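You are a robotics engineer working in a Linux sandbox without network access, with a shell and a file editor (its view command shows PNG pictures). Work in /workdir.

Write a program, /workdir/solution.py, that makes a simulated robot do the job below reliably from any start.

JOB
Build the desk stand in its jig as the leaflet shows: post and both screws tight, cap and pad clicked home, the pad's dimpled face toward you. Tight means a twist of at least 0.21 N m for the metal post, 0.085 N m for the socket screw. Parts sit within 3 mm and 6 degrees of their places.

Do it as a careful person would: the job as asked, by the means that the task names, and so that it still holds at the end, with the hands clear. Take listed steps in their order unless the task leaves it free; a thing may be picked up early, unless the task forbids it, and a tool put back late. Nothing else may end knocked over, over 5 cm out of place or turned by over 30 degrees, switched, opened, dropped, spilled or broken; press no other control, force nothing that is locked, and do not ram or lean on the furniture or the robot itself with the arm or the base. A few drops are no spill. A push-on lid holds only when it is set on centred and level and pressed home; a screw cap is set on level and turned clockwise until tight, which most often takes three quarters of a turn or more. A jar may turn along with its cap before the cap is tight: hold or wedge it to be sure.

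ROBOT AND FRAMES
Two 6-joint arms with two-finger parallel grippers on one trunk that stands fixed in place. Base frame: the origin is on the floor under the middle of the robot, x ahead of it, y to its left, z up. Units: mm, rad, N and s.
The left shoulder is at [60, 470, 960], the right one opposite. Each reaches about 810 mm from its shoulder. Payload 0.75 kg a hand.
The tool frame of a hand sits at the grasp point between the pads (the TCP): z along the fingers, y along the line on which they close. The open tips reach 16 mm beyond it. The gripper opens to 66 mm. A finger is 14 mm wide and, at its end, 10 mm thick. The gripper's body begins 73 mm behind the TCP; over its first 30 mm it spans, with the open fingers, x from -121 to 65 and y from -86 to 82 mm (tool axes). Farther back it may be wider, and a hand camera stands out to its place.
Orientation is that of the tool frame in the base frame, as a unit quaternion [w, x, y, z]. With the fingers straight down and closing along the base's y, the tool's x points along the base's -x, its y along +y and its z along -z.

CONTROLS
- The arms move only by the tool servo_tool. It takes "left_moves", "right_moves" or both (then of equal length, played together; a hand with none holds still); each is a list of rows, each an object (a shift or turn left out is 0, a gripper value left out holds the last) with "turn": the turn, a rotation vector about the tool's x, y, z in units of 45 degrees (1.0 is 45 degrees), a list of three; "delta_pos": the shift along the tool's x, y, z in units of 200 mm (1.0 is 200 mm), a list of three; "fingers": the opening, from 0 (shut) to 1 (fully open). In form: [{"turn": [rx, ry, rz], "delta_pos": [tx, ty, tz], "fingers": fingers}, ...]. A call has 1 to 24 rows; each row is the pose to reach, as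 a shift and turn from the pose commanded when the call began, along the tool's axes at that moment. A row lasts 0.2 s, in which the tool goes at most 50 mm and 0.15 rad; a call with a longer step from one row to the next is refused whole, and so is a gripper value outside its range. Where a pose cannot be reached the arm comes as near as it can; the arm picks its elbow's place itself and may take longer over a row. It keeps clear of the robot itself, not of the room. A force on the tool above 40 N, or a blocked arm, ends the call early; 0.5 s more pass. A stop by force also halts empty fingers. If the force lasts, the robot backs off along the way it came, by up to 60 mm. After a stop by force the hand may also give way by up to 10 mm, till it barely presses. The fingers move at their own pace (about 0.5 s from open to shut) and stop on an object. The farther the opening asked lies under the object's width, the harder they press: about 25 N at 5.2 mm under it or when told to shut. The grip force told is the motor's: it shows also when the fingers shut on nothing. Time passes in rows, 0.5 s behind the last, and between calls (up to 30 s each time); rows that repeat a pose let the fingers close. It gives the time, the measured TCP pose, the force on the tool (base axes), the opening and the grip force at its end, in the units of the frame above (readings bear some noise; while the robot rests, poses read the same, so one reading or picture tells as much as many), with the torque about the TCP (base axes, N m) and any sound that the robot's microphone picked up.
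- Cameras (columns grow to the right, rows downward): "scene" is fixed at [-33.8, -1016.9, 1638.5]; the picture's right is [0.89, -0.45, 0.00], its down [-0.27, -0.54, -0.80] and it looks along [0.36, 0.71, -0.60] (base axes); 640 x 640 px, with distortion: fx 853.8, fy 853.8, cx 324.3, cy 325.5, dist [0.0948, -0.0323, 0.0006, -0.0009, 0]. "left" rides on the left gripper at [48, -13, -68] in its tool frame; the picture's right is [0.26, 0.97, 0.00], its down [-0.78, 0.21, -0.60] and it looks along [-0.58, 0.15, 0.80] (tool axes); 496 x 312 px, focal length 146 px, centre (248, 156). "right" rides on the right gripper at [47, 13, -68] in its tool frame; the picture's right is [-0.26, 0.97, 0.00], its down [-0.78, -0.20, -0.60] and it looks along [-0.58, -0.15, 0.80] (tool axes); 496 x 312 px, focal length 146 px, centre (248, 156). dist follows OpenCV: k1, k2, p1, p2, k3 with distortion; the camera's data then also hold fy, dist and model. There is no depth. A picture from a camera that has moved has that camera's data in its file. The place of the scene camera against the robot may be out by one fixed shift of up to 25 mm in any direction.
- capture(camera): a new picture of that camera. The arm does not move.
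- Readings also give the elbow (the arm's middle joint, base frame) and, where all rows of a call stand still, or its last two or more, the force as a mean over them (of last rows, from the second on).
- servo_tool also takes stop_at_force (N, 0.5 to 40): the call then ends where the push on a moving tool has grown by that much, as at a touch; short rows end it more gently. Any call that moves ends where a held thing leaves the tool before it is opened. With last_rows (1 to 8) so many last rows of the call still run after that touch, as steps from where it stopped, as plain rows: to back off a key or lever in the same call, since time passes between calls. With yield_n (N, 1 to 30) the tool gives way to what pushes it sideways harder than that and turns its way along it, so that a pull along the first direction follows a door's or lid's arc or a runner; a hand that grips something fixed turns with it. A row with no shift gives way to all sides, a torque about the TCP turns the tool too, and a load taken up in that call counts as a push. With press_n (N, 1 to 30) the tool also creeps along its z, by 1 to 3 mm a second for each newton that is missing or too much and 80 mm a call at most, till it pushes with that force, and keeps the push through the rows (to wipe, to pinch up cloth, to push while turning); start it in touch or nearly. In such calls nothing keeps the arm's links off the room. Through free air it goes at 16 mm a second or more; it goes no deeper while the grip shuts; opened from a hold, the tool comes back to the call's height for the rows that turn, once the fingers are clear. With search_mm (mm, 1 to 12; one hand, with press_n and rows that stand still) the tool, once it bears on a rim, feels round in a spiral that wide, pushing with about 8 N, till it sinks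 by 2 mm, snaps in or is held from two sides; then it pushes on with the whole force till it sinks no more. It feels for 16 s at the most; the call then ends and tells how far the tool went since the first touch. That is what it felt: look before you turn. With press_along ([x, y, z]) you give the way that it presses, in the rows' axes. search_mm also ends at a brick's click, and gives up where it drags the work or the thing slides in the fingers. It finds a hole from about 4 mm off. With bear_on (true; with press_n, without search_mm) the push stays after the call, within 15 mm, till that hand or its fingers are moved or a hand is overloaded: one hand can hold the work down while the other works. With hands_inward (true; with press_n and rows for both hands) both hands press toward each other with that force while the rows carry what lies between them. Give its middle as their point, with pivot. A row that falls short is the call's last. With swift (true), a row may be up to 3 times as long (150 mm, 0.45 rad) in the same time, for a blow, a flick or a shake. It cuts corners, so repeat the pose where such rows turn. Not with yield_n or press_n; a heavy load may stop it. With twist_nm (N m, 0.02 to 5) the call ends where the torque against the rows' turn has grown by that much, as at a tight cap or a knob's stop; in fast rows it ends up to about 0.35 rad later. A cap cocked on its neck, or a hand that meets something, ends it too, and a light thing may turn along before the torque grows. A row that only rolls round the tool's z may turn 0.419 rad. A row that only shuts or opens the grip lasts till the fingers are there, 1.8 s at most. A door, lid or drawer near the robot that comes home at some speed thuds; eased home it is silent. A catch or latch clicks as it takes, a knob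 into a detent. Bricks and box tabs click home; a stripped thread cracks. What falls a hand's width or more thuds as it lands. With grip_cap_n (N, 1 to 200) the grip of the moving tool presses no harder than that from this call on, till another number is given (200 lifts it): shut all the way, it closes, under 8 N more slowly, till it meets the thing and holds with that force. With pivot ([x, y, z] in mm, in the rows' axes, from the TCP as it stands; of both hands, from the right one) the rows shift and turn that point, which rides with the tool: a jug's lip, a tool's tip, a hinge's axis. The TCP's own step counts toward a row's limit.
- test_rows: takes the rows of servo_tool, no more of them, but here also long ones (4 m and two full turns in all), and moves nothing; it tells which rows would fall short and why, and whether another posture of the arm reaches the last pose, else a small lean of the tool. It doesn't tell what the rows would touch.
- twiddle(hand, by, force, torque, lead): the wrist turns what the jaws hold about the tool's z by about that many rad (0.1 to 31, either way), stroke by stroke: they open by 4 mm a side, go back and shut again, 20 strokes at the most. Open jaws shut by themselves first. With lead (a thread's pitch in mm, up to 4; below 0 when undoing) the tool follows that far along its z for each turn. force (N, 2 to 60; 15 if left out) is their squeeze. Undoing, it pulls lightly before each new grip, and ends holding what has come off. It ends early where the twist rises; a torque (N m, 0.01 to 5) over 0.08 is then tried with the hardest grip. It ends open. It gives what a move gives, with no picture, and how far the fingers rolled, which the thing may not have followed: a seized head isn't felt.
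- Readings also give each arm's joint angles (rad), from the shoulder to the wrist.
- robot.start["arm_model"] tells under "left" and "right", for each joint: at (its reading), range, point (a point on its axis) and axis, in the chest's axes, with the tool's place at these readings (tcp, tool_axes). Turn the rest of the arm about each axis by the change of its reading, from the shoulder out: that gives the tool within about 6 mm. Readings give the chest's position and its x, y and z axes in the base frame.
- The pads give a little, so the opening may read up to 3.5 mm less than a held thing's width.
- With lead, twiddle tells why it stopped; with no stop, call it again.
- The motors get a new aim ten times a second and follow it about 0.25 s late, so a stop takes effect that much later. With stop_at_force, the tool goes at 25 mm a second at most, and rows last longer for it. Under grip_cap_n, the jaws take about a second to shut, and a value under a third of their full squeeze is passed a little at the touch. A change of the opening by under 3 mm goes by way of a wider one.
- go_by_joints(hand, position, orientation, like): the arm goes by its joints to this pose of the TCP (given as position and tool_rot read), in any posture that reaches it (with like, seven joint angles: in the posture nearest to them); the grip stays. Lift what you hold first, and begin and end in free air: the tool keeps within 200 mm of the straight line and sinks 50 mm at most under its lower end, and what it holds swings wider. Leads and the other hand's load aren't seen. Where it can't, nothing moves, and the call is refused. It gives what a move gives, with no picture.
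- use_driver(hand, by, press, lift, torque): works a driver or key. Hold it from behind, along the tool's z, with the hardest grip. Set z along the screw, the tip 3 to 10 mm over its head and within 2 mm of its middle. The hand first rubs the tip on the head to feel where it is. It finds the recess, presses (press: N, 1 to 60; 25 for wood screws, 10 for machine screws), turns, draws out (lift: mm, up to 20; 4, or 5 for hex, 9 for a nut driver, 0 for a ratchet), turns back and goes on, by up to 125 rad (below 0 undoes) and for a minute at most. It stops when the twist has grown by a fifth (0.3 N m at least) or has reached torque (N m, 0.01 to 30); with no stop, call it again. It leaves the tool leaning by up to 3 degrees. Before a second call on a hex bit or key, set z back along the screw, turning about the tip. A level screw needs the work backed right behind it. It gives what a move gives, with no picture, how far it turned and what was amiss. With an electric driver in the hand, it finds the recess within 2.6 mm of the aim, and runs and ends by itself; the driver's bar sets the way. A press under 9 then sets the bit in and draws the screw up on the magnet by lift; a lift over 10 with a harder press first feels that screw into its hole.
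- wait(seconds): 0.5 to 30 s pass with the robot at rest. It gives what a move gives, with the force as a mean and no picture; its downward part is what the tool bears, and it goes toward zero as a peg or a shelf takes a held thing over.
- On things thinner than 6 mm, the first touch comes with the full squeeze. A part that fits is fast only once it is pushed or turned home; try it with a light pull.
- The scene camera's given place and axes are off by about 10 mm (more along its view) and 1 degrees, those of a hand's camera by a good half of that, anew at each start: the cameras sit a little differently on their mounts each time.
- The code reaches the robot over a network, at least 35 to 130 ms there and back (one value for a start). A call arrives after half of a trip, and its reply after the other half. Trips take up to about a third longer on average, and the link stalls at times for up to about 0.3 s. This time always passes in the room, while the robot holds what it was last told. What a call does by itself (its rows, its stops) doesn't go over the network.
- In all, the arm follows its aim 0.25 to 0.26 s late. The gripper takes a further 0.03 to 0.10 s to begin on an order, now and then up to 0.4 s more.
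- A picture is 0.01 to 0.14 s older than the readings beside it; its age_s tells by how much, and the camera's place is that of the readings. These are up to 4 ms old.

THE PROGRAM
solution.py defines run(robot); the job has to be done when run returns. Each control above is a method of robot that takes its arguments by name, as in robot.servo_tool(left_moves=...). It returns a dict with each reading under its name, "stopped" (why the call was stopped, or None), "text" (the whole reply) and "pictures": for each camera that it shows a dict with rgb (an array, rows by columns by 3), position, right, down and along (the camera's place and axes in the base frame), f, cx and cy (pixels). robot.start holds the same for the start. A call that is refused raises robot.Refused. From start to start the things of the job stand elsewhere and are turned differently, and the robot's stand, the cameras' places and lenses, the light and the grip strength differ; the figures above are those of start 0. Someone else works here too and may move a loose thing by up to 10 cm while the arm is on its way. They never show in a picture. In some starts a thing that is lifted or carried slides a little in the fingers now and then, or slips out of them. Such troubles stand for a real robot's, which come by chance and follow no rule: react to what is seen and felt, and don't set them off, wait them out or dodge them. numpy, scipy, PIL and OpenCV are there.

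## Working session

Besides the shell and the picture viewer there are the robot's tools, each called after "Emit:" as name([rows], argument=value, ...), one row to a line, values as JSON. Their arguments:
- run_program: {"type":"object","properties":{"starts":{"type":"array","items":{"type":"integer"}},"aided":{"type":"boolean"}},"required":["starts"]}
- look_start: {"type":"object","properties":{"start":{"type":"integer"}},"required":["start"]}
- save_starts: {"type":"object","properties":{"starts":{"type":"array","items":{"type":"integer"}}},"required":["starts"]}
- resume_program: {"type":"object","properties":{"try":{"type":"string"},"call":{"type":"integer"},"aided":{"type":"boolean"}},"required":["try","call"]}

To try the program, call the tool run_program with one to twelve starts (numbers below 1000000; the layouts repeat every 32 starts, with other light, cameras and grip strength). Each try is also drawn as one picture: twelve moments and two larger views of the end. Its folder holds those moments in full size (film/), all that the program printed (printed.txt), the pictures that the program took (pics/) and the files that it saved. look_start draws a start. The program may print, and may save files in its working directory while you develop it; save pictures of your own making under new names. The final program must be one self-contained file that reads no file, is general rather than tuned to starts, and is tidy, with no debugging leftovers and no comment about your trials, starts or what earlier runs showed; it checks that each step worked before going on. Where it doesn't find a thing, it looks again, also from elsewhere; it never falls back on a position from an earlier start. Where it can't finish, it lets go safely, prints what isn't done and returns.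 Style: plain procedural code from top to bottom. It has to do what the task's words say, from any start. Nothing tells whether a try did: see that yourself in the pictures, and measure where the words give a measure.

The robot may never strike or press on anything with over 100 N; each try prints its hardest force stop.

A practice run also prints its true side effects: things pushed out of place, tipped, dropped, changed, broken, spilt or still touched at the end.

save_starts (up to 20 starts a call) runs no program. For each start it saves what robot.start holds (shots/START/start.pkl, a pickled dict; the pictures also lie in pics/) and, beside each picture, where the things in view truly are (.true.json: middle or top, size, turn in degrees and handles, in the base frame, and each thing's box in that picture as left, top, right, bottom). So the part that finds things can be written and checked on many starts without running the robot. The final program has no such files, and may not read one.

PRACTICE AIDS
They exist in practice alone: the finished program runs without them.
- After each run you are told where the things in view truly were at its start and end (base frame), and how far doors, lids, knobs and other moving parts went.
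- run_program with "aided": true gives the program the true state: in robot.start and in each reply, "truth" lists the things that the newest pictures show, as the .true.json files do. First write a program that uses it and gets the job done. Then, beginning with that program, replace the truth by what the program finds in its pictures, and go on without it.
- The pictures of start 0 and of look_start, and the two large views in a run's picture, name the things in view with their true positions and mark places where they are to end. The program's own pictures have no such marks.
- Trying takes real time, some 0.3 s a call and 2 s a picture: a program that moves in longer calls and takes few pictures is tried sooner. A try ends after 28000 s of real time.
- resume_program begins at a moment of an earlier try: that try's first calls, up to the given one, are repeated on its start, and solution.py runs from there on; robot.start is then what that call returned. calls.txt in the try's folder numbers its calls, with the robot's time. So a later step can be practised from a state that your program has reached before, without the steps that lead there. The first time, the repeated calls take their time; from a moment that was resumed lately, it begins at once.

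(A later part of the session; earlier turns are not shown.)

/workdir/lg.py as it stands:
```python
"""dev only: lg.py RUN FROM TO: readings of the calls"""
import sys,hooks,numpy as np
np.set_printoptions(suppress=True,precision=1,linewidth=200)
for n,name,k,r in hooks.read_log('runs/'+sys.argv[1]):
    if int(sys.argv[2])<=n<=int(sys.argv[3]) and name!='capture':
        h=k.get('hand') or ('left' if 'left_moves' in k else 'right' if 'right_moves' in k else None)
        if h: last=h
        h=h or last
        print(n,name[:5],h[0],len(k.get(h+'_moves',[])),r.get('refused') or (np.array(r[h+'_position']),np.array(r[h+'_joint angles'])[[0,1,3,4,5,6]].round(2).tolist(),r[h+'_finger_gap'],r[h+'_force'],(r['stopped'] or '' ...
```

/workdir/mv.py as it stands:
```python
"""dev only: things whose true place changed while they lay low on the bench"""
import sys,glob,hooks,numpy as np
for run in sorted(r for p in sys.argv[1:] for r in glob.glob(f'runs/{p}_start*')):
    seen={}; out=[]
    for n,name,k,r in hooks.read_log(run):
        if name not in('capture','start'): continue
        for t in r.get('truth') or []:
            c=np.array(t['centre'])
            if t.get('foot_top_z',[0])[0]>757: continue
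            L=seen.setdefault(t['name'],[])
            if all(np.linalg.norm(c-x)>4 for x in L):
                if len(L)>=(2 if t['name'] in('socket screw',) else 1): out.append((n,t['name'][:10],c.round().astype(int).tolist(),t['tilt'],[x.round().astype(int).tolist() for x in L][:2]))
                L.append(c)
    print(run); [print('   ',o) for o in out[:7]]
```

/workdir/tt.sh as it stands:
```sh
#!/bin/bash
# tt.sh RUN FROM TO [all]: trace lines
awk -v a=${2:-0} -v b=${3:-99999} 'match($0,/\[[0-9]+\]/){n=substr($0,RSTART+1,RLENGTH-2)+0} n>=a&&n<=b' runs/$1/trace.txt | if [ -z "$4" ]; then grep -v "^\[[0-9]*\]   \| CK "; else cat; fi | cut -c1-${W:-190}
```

```bash
cd /workdir && python lg.py 042_start23 77 80 | cut -c1-250; python lg.py 042_start23 325 328 | cut -c1-250; python lg.py 042_start30 72 75 | cut -c1-250; python lg.py 042_start30 369 371 | cut -c1-250; python lg.py 042_start22 993 997 | cut -c1-250; ./tt.sh 042_start23 105 200 | cut -c1-170 | head -24; grep -c SLID runs/042_start*/trace.txt; grep -h "thud" runs/042_start*/trace.txt | head
```

```text
77 servo l 7 (array([390.6, 205.3, 806.2]), [0.66, 0.49, 1.77, 0.03, 0.89, 0.14], 14.8, [1.1, -0.3, -5.8], '')
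79 servo l 14 (array([379.2, 115.6, 903.7]), [0.83, 0.5, 1.38, 0.02, 1.28, 0.16], 0.0, [8.3, -7.7, -0.5], 'stopped in row 8 (left hand): the held thing left the tool; the commanded pose is now the measured one')
80 go_by l 0 (array([378.3, 115.2, 904.1]), [0.83, 0.49, 1.39, 0.02, 1.28, 0.16], 0.0, [-0.3, 0.7, -1.4], '')
325 servo l 7 (array([379.9, 366.8, 817.6]), [0.31, 0.25, 2.14, 0.01, 0.75, 0.04], 37.2, [0.4, -0.4, -6.0], '')
327 servo l 17 (array([364. ,  53.8, 879.3]), [0.93, 0.68, 1.14, 0.03, 1.37, 0.12], 0.0, [-2.7, 3.6, -2.5], 'stopped in row 15 (left hand): the held thing left the tool; the commanded pose is now the measured one')
72 servo l 7 (array([398.8, 126.4, 805.7]), [0.88, 0.94, 1.0, -0.22, 1.62, -0.38], 14.7, [0.8, -1.2, -5.5], '')
74 servo l 24 (array([399.6, 101.4, 914.9]), [0.92, 0.79, 0.87, -0.24, 1.76, -0.76], 0.0, [-6.1, 7.1, -1.0], 'stopped in row 9 (left hand): the held thing left the tool; the commanded pose is now the measured one')
75 go_by l 0 (array([399.4, 101.4, 914.8]), [0.92, 0.79, 0.87, -0.24, 1.76, -0.76], 0.0, [-2.9, 4.3, -2.9], '')
369 servo l 2 (array([517.8, 219.2, 785. ]), [0.67, 0.93, 1.09, -0.48, 1.32, -1.09], 54.5, [2.5, -2.7, 5.2], '')
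370 servo l 7 (array([517.9, 219. , 811.2]), [0.67, 0.89, 1.08, -0.47, 1.38, -1.11], 0.1, [-0.7, 1.1, -0.7], 'stopped in row 7 (left hand): the held thing left the tool; the commanded pose is now the measured one')
[105] seen_close foot False [344.  86. 758.] 12 8  
[159] seen_close foot False [388. 214. 750.] 5 1  
[163] seen_close foot True [396. 272. 750.] 66 67  est[397 271 750] err(-1.0 1.0 -0.0) tilt 0 yaw -54/-54
[163] find_again foot   est[397 271 750] err(-1.0 1.0 -0.0) tilt 0 yaw -54/-54
[163] PLAN foot left cost 1.0 tilt 0 w 15.6  
[167] approach foot True 0.65 est[396 271 750] err(-1.7 0.9 -0.0) tilt 0 yaw -54/-54
[173] grasp foot left gap 14.7 F 31.6
[175] pick foot   gap 14.7 est[397 271 775] err(-1.5 0.7 -0.4) tilt 0 yaw -54/-54
[179] bring foot  (-0.3 -0.9 12.7) gap 14.7 est[363  55 771] err(-0.7 1.4 0.7) tilt 1 yaw -90/-89
[186] (-0.3 -0.9 12.7) lined (0.6 -0.9 8.6)
s6:5.9 s3:0.2 s3:0.3 [193] (-0.1 0.4 2.2) wiggle 4.2: 2.9 (0.2 -0.0 -0.7)
[193] enter foot True (0.2 -0.0 -0.7) gap 14.7 est[364  56 757] err(-0.2 1.4 -0.7) tilt 0 yaw -90/-91
s4:-0.0 s3:0.1 [197] lower foot True (0.4 -0.2 -0.8) gap 14.7 est[364  56 757] err(-1.0 1.2 -0.8) tilt 0 yaw -90/-91
[200] shows_seated foot True 0.63 lie(0.4 -0.0 -0.3 -0.3 -0.1 -1.1) est[364  56 758] err(-1.4 1.0 -0.3) tilt 0 yaw -91/-91
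[200] let_go foot True  est[364  56 758] err(-1.4 1.0 -0.3) tilt 0 yaw -91/-91
[200] PLAN weight1 left cost 2.5 tilt 0 w 56  
runs/042_start22/trace.txt:0
runs/042_start23/trace.txt:0
runs/042_start24/trace.txt:1
runs/042_start25/trace.txt:0
runs/042_start26/trace.txt:0
runs/042_start27/trace.txt:0
runs/042_start28/trace.txt:1
runs/042_start29/trace.txt:2
runs/042_start30/trace.txt:0
runs/042_start31/trace.txt:1
[1025] servo_tool  thud F [0.6, -1.0, -3.1] gap 37.5 Traceback (most recent call last):
  File "/workdir/lg.py", line 8, in <module>
    h=h or last
           ^^^^
NameError: name 'last' is not defined. Did you mean: 'list'?
```

```bash
cd /workdir && python mv.py 042 2>&1 | cut -c1-200 | head -30; ./tt.sh 042_start22 960 1030 all | cut -c1-170 | head -40
```

```text
runs/042_start22
runs/042_start23
    (83, 'foot plate', [384, 209, 776], 0, [[383, 204, 776]])
    (94, 'foot plate', [393, 267, 776], 0, [[383, 204, 776], [384, 209, 776]])
    (328, 'base dome', [323, 142, 772], 8, [[377, 366, 766]])
runs/042_start24
    (586, 'arm collar', [382, 85, 765], 0, [[371, -261, 765]])
    (718, 'swivel arm', [453, -414, 766], 0, [[400, -361, 766]])
runs/042_start25
runs/042_start26
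runs/042_start27
    (1230, 'socket scr', [284, 3, 759], 0, [[411, -331, 759], [549, 146, 759]])
runs/042_start28
    (553, 'arm collar', [304, -433, 765], 0, [[319, -376, 765]])
runs/042_start29
    (500, 'foot plate', [358, 3, 786], 2, [[354, 167, 776]])
    (561, 'arm collar', [467, -61, 780], 74, [[453, -68, 765]])
    (573, 'arm collar', [464, -72, 765], 0, [[453, -68, 765], [467, -61, 780]])
runs/042_start30
    (78, 'foot plate', [396, 133, 776], 0, [[396, 128, 776]])
runs/042_start31
    (242, 'base dome', [318, 265, 766], 0, [[359, 318, 766]])
[961]   look r nylon2:0.70
[973]   settle 4 (0.1 0.2 -0.1) trim (-0.9 0.7 2.1) stretch 585
[974] grasp nylon2 right gap 22.5 F 8.0
[976]   look r nylon2:0.49 in(0.5 -0.1 14.7) lean(0.7 0.8) 
[976] pick nylon2   gap 22.5 est[580   8 787] err(6.1 7.5 2.1) tilt 10
[978]   look r nylon2:0.63 in(0.3 -0.1 14.4) lean(3.2 1.1) (1.8 -0.1 46.4)
[980]   look r nylon2:0.62 in(0.6 -0.1 14.1) lean(0.7 2.0) (1.7 0.4 32.0)
[980] bring nylon2  (1.7 0.4 32.0) gap 22.5 est[ 426 -178  938] err(7.1 4.9 0.7) tilt 12
[980] CK nylon2_hover 1175 1422
[986]   settle 2 (0.1 -0.4 0.4) trim (-1.5 0.2 0.5) stretch 554
[987]   look r nylon2:0.68 in(0.7 -0.2 13.9) lean(1.2 1.7) (1.1 -0.2 23.2)
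[990]   settle 1 (-0.3 0.2 -0.1) trim (-1.3 0.1 0.5) stretch 553
[991]   look r nylon2:0.66 in(0.7 -0.2 13.8) lean(1.7 1.2) (0.6 0.4 23.0)
[991] (1.7 0.4 32.0) lined (0.6 0.4 23.0)
s6:5.7 s6:2.7 [996] order go_by_joints RuntimeError('the nylon2 slipped out') None
[996] !! Trouble: the nylon2 slipped out
[1001]   look r nylon2:0.36
[1001] shows_seated nylon2 False 0.36 lie(0.1 -1.4 1.2 -0.0 0.0 104.6) est[ 421 -179  907] err(2.3 -0.4 5.9) tilt 91
[1004]   look r 
[1004]   look r nylon2:0.35
[1004] shows_seated nylon2 False 0.35 lie(0.1 0.2 -0.2 -0.3 0.4 105.4) est[ 423 -179  905] err(4.1 -0.4 4.3) tilt 91
[1006]   look r 
[1008]   look r 
[1008] seen_close nylon2 True [ 423. -179.  925.] 33 35 37 37 39  est[ 421 -180  907] err(2.5 -1.1 6.1) tilt 91
[1008] find_again nylon2   est[ 421 -180  907] err(2.5 -1.1 6.1) tilt 91
[1008] PLAN nylon2 right cost 3.4 tilt 12 w 24  
[1010]   look r nylon2:0.45
[1012]   look r nylon2:0.37
[1012] approach nylon2 True 0.37 est[ 423 -179  907] err(4.1 -0.5 6.3) tilt 91
[1014]   look r nylon2:0.41
[1020]   settle 2 (-0.3 0.3 0.6) trim (-1.3 -0.5 -0.2) stretch 531
[1025] servo_tool  thud F [0.6, -1.0, -3.1] gap 37.5 
[1025] !! Trouble: the fingers missed the nylon2
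[1029]   look r 
```

```bash
cd /workdir && grep -n "nylon" runs/042_start31/trace.txt | cut -c1-170 | head -48
```

```text
310:[599] PLAN nylon1 left cost 4.9 tilt 18 w 24  
311:[602]   look l nylon1:0.57
312:[604]   look l nylon1:0.50
313:[604] approach nylon1 True 0.50 est[527  79 766] err(-0.1 5.4 -0.1) tilt 0
314:[606]   look l nylon1:0.45
316:[616] grasp nylon1 left gap 23.0 F 7.7
317:[618]   look l nylon1:0.47 in(-0.3 0.1 7.1) lean(-0.8 -0.0) 
318:[618] pick nylon1   gap 23.0 est[528  78 793] err(1.1 3.3 3.3) tilt 10
319:[620]   look l nylon1:0.47 in(-0.4 0.1 6.9) lean(-0.4 -1.0) (-5.2 -2.4 40.3)
320:[622]   look l nylon1:0.44 in(-0.2 0.1 6.6) lean(-0.3 -1.2) (1.0 -0.1 27.0)
321:[622] bring nylon1  (1.0 -0.1 27.0) gap 23.0 est[368 -41 914] err(0.4 3.0 1.8) tilt 9
322:[622] CK nylon1_hover 875 1013
324:[629]   look l nylon1:0.50 in(-0.1 0.1 6.5) lean(-0.3 -0.9) (0.6 0.1 21.9)
326:[639]   look l nylon1:0.49 in(0.0 0.1 6.3) lean(-0.3 -0.9) (0.8 0.3 22.8)
328:[643]   look l nylon1:0.50 in(0.1 0.1 6.2) lean(-0.4 -0.6) (0.8 0.2 22.9)
331:s2:1.0 [651] enter nylon1 True (-0.3 -1.2 11.9) gap 23.0 est[367 -42 899] err(-0.6 2.3 3.1) tilt 9
332:[654]   look l nylon1:0.59
333:[654] shows_seated nylon1 True 0.59 lie(-0.2 0.3 0.2 0.3 -0.2 -25.9) est[372 -40 888] err(0.0 4.1 1.6) tilt 3
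334:[654] let_go nylon1 True  est[372 -40 888] err(0.0 4.1 1.6) tilt 3
335:[654] CK nylon1 906 1053
344:[676] CK securenylon1 933 1090
398:[782] PLAN nylon2 right cost 7.3 tilt 36 w 24  
399:[786]   look r nylon2:0.25
400:[788]   look r nylon2:0.25
401:[788] approach nylon2 False 0.25 est[524  37 766] err(5.6 -0.6 14.9) tilt 65
404:[794] seen_close nylon2 False [524.  37. 766.] 23 15  
412:[810] seen_close nylon2 False [510. -93. 756.] 29 28  
415:[815] seen_close nylon2 False [512. 157. 756.] 11 12  
418:[821] seen_close nylon2 False [398.  31. 758.] 0 0  
444:[873] seen_close nylon2 False [ 368. -178.  758.] 17 18  
447:[878] seen_close nylon2 False [ 242. -272.  750.] 11 8  
450:[884] seen_close nylon2 False [ 242. -252.  750.] 13 11  
453:[888] seen_close nylon2 False [ 242. -400.  750.] 10 10  
456:[892] seen_close nylon2 False [ 242. -422.  750.] 8 6  
459:[898] seen_close nylon2 False [392. -24. 758.] 0 0  
460:[898] !! Trouble: the nylon2 is not to be seen
463:[904] seen_close nylon2 False [524.  37. 766.] 22 17  
471:[920] seen_close nylon2 False [510. -93. 756.] 27 27  
474:[925] seen_close nylon2 False [512. 157. 756.] 12 11  
477:[930] seen_close nylon2 False [400.  21. 758.] 0 0  
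503:[981] seen_close nylon2 False [ 242. -274.  750.] 10 7  
506:[987] seen_close nylon2 False [ 242. -252.  750.] 12 11  
509:[992] seen_close nylon2 False [ 242. -418.  750.] 10 5  
512:[996] seen_close nylon2 False [ 242. -434.  750.] 8 7  
515:[1002] seen_close nylon2 False [394. -24. 758.] 0 0  
```

```bash
cd /workdir; ls; wc -l src/*; cat src/p4*
```

```text
__pycache__
ba.py
ba2.py
build.py
c1.pkl
c1.py
c2.py
c3.pkl
c3.py
c3w.pkl
c4.py
cal.py
calls.py
cmdtrack.py
dbg.py
dev.py
dim.py
e1.py
e2.py
e3.py
ed.py
ex.py
f1.py
f2.pkl
f2.py
f3.py
hooks.py
inhand.py
kin.py
lg.py
m039.py
m040.py
m042.py
main.py
mp.py
mv.py
o1.txt
o2.txt
ortho.py
part.sh
pics
pl.sh
play.py
plshow.py
r1.py
rec.py
rel.py
rp.py
runs
shots
show.py
smoke.py
sol_full.py
sol_short.py
solution.py
src
src_039
src_ctx4
src_ctx5
src_ctx6
start0
summ.py
sv.py
t1.py
t10.py
t11.py
t12.py
t13.py
t14.py
t15.py
t16.py
t17.py
t18.py
t19.py
t2.py
t20.py
t21.py
t22.py
t23.py
t24.py
t3.py
t4.py
t5.py
t6.py
t7.py
t8.py
t9.py
tracer.py
tt.sh
v
vis.py
  311 src/p1_geometry.py
  173 src/p2_filter.py
  289 src/p3_sight.py
  258 src/p4_motion.py
  345 src/p5_finding.py
  602 src/p6_handling.py
  144 src/p7_job.py
 2122 total
# ---------------------------------------------------------------- moving

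REACH, SHOULDER_STOP = 594., 1.22
LEAN, ROLL = np.eye(6)[[1, 5]]
RUN_UP = np.array([.55, -.6, -.8, 0, 0, 1.2]) * DEG
STIFFNESS = .8
OVER_LOOSE = TABLE + 130
PINCH = np.array([3., 0., 10.])
FINGER_POINTS = np.vstack([np.linspace(a, b, 6) for a, b in (
    ((9, 0, 16.5), (22, 7, -55)), ((-2, 0, 16.5), (-23, 6, -46)), ((9, 6, 16.5), (19, 24, -28)), ((-2, 6, 16.5), (-19, 24, -28)),
    ((20, 30, -36), (22, 45, -60)), ((-20, 30, -36), (-22, 45, -60)), ((3, 12, 2), (0, 45, -60)))])
BODY_POINTS = np.array([(x, y, z) for xs, ys, zs in (
    ((-20, 0, 20), np.linspace(-86, 86, 9), (-73, -103)), ((42, 65), (-26, 0, 26), (-62, -90)),
    ((-45, -70, -95, -121), (-26, 0, 26), (-82, -130)), ((-36, 0, 36), (-36, 0, 36), (-130, -165, -200, -235)))
    for x in xs for y in ys for z in zs], float)
ARM_MARGINS = np.r_[np.zeros(2 * len(FINGER_POINTS)), np.full(len(BODY_POINTS), 6), np.full(8, 42)]


def order(control, **arguments):
    """Calls the robot. A part that slips out, or an arm that is stopped, ends the step at hand."""
    reply = getattr(state['robot'], control)(**arguments)
    state['sounds'] += reply.get('heard') or ''
    if reply['stopped']:
        state['command'] = dict.fromkeys(HANDS)
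    if control != 'go_by_joints' or reply['stopped']:
        take_reply(reply)
        for hand in HANDS:
            name = held_by(hand)
            if name and (gap_of(hand) < things[name]['width'] - 5.5 or 'left the tool' in (reply['stopped'] or '')):
                lose(name, True)
                raise RuntimeError('the ' + name + ' slipped out')
    if reply['stopped']:
        raise RuntimeError('an arm was stopped')
    return reply


def lose(name, dropped):
    state['lost'][name], state['dropped'] = pose_of(name), name if dropped else None
    del things[name]


def tool_pose(point, heading, tilt=0.):
    """The tool pinching at a point, its camera looking along a heading, its fingers tilted that way."""
    return frame(rot_z(heading) @ rot_y(-tilt) @ DOWN, point) @ frame(p=-PINCH)


def raised(T, height):
    return frame(T[:3, :3], T[:3, 3] + height * UP)


def within_reach(hand, T, reach=REACH):
    """The pose, drawn toward the shoulder at its own height as far as the arm needs."""
    T = T.copy()
    for _ in range(200):
        if stretch(hand, T) <= reach and joints_for(hand, T)[1] < SHOULDER_STOP:
            break
        inward = (SHOULDER[hand] - T[:3, 3] + WRIST * T[:3, 2])[:2]
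        T[:2, 3] += 2 * inward / np.linalg.norm(inward)
    return T


def readings_for(hand, T):
    """The joint readings at which the tool truly is at T."""
    q = joints_for(hand, T)
    return q - error_basis(hand, q) @ state['errors'][hand][:-6]


def leg(hand, start, end, pace):
    """Poses along a straight line, turning as the joints would, a row apart."""
    q0, q1 = joints_for(hand, start), joints_for(hand, end)
    count = int(1 + max(np.linalg.norm(end[:3, 3] - start[:3, 3]) / pace, abs(q1 - q0).max() / .13))
    return [frame(chain(hand, q0 + s * (q1 - q0))[0][:3, :3], start[:3, 3] + s * (end[:3, 3] - start[:3, 3]))
            for s in np.arange(1, count + 1) / count]


def friction(q):
    """A joint rests at its command plus a lag, give or take a band. Gives both; the shoulder's grow with its load."""
    links = chain('left', q)[3]
    shoulder = .58 * np.hypot(*(links[0] + links[1])[:2])
    return np.array([0, .25 + shoulder, .55, 0, 0, 0]) * DEG, np.array([.15, shoulder, .3, .15, .25, .28]) * DEG


def at_ease(hand):
    """The command that leaves every joint where it is, in the middle of its band."""
    return state['joints'][hand] - friction(state['joints'][hand])[0]


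def swing(hand, *aims):
    """Commands the joints to aims that are close by, and lets them come to rest."""
    for aim in aims:
        T = within_reach(hand, chain(hand, aim)[0], REACH + 6)
        order('go_by_joints', hand=hand, position=T[:3, 3].tolist(), like=list(state['reply'][hand + '_joint angles']),
              orientation=np.roll(Rotation.from_matrix(T[:3, :3]).as_quat(), 1).tolist())
        state['command'][hand] = T
    order('wait', seconds=.5)


def steer(hand, aims, gap=None):
    """Commands the joints through a list of aims."""
    if state['command'][hand] is None:
        swing(hand, at_ease(hand))
    poses = [state['command'][hand]]
    for q in aims:
        T = within_reach(hand, chain(hand, q)[0], REACH + 5)
        start, step = poses[-1], to_twist(invert(poses[-1]) @ T)
        turn = .41 if abs(step[:5]).max() < 1e-7 else .147
        count = int(1 + max(np.linalg.norm(step[:3]) / 49, np.linalg.norm(step[3:]) / turn))
        poses += [start @ from_twist(step * (k + 1) / count) for k in range(count)]
    state['command'][hand] = None
    while len(poses) > 1:
        shifts = [to_twist(invert(poses[0]) @ T) for T in poses[1:25]]
        count = next((k + 1 for k, d in enumerate(shifts) if np.linalg.norm(d[3:]) > 2.7), len(shifts))
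        rows = [{'delta_pos': (d[:3] / 200).tolist(), 'turn': (d[3:] / (45 * DEG)).tolist()} for d in shifts[:count]]
        if gap is not None:
            rows[0]['fingers'] = gap / OPENING
        if 'out of reach' in order('servo_tool', **{hand + '_moves': rows})['text']:
            return swing(hand, at_ease(hand))
        del poses[:count]
    state['command'][hand] = poses[0]


def move(hand, *goals, pace=40., gap=None):
    """Takes the tool through true poses along straight lines, easing into the last."""
    poses = [pose_of(hand)]
    for goal in goals:
        poses += leg(hand, poses[-1], goal, pace)
    path = [readings_for(hand, T) for T in poses]
    path[-1:] = [path[-1] + share * (path[-2] - path[-1]) for share in (.35, .1, 0, 0, 0)]
    aims, edge = [], np.zeros(6)
    for before, q in zip(path, path[1:]):
        lag, band = friction(q)
        edge = np.clip(edge + 8 * (q - before), -band, band)
        aims.append(q - lag + edge)
    steer(hand, aims, gap)
    if np.linalg.norm((pose_of(hand) - within_reach(hand, goals[-1], REACH + 5))[:3, 3]) > 18:
        swing(hand, at_ease(hand))
        raise RuntimeError('the ' + hand + ' arm fell short')


def joint_effects(hand, point):
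    """How a point that rides on the hand shifts and turns with each joint."""
    _, axes, points, _ = chain(hand, state['joints'][hand])
    return np.c_[np.cross(axes, point - points), axes].T


def miss_of(hand, goal, spot):
    return apply(goal, spot) - apply(pose_of(hand), spot)


def is_at(hand, goal, spot, side, height):
    miss = miss_of(hand, goal, spot)
    return np.hypot(*miss[:2]) < side and abs(miss[2]) < height and np.trace(goal[:3, :3].T @ pose_of(hand)[:3, :3]) > 2.9993


def settle(hand, goal, spot, side, height, tries):
    """Brings a spot on the tool to where the goal has it.

    Single joints stick and jump, but the same short run-up of all joints ends alike each time.
    So the run-up is repeated, its aim trimmed by the last miss.
    """
    J = joint_effects(hand, apply(pose_of(hand), spot))
    away = RUN_UP.copy()
    away[3:5] = np.clip(-np.linalg.lstsq(J[:2, 3:5], J[:2] @ RUN_UP, rcond=.01)[0], -3 * DEG, 3 * DEG)
    for attempt in range(tries):
        if is_at(hand, goal, spot, side, height):
            break
        q = readings_for(hand, at(*state['trim'][hand]) @ goal)
        lag, band = friction(q)
        edge = np.sign(away) * band
        swing(hand, q - lag + away + edge, q - lag - edge)
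        miss = miss_of(hand, goal, spot)
        state['trim'][hand] = np.clip(state['trim'][hand] + miss * (.85 if abs(miss).max() > 1 else .55), -5, 5)


def sink(hand, depth):
    """Lowers the shoulder's command by some mm; where the hand is held up, each mm presses with about 0.8 N. Gives the way gone."""
    tip = apply(pose_of(hand), PINCH)
    shoulder = joints_for(hand, state['command'][hand])[1] - depth / joint_effects(hand, tip)[2, 1]
    swing(hand, at_ease(hand) * (1 - LEAN) + shoulder * LEAN)
    return tip[2] - apply(pose_of(hand), PINCH)[2]


def glide(hand, goal):
    """Goes on to a pose a little farther down, where a part that is held fits closely."""
    q = readings_for(hand, at(*state['trim'][hand]) @ goal)
    lag, band = friction(q)
    edge = np.clip(4 * (q - state['joints'][hand]) / DEG, -1, 1)
    swing(hand, q - lag + band * edge, q - lag + band * np.maximum(edge, 2 * LEAN - 1))


def relax(hand):
    steer(hand, [at_ease(hand)])


def set_gap(hand, gap, force=200):
    order('servo_tool', grip_cap_n=force, **{hand + '_moves': [{'fingers': gap / OPENING}] * 2})


def held_by(hand):
    return next((name for name, thing in things.items() if thing['on'] == hand), None)


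def arm_points(hand, T, gap):
    """Points on the fingers, the gripper and the forearm."""
    elbow, wrist = chain(hand, joints_for(hand, T))[2][2:4]
    fingers = [finger_points(FINGER_POINTS, side, gap) for side in (-1, 1)]
    return np.vstack([apply(T, np.vstack(fingers + [BODY_POINTS])), np.linspace(wrist, elbow, 8)])


def room_round(points, but=()):
    """How far points stay from the known things and from the robot's platform."""
    room = clearance(PLATFORM, points)
    if 'leaflet' in state:
        local = apply(invert(state['leaflet']), points)
        room[local[..., 1] > -40] = clearance(BACKDROP, local[local[..., 1] > -40])
    for name in things:
        if name not in but:
            local, (middle, radius) = apply(invert(pose_of(name)), points), BALL[kind_of(name)]
            near = np.linalg.norm(local - middle, axis=-1) < radius + 60
            room[near] = np.minimum(room[near], clearance(SHAPES[kind_of(name)], local[near]))
    return room


def arm_room(hand, poses, gap, but=()):
    """For each pose, the room that is left between the arm and the things or the table."""
    points = np.array([arm_points(hand, T, gap) for T in poses])
    room = np.minimum(room_round(points, but), points[..., 2] - TABLE + 4)
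    return (room - ARM_MARGINS).min(1)


def joints_allow(hand, T):
    q = joints_for(hand, T)
    return stretch(hand, T) <= REACH and (q > JOINT_LOW).all() and (q < JOINT_HIGH).all()


def travel(hand, goal, gap=None):
    """Goes up, across as low as is clear of everything, and down to the goal."""
    start, load = pose_of(hand), held_by(hand)
    hanging = np.array([[0., 0., 17.]])
    if load:
        hanging = np.vstack([hanging, apply(things[load]['pose'], OUTLINE[kind_of(load)])])
    lowest = [apply(T, hanging)[:, 2].min() for T in (start, goal)]
    far = np.linalg.norm(goal[:2, 3] - start[:2, 3]) > 40 or np.trace(goal[:3, :3].T @ start[:3, :3]) < 2.9
    for level in np.arange(OVER_LOOSE if far else min(lowest), 1100, 20):
        over = [within_reach(hand, raised(T, max(0, level - low)), max(584, stretch(hand, T))) for T, low in zip((start, goal), lowest)]
        path = over[:1] + leg(hand, *over, 20)
        if (arm_room(hand, path, max(gap or 0, gap_of(hand)), [load]).min() > 6 * far
                and room_round(np.array([apply(T, hanging) for T in path]), [load]).min() > 6 + 8 * far):
            break
    move(hand, *over, goal, gap=gap)


def park(hand):
    place = tool_pose((270, -SIDE[hand] * 470, 1040), 0)
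    if np.linalg.norm(pose_of(hand)[:3, 3] - place[:3, 3]) > 60:
        travel(hand, place)
```

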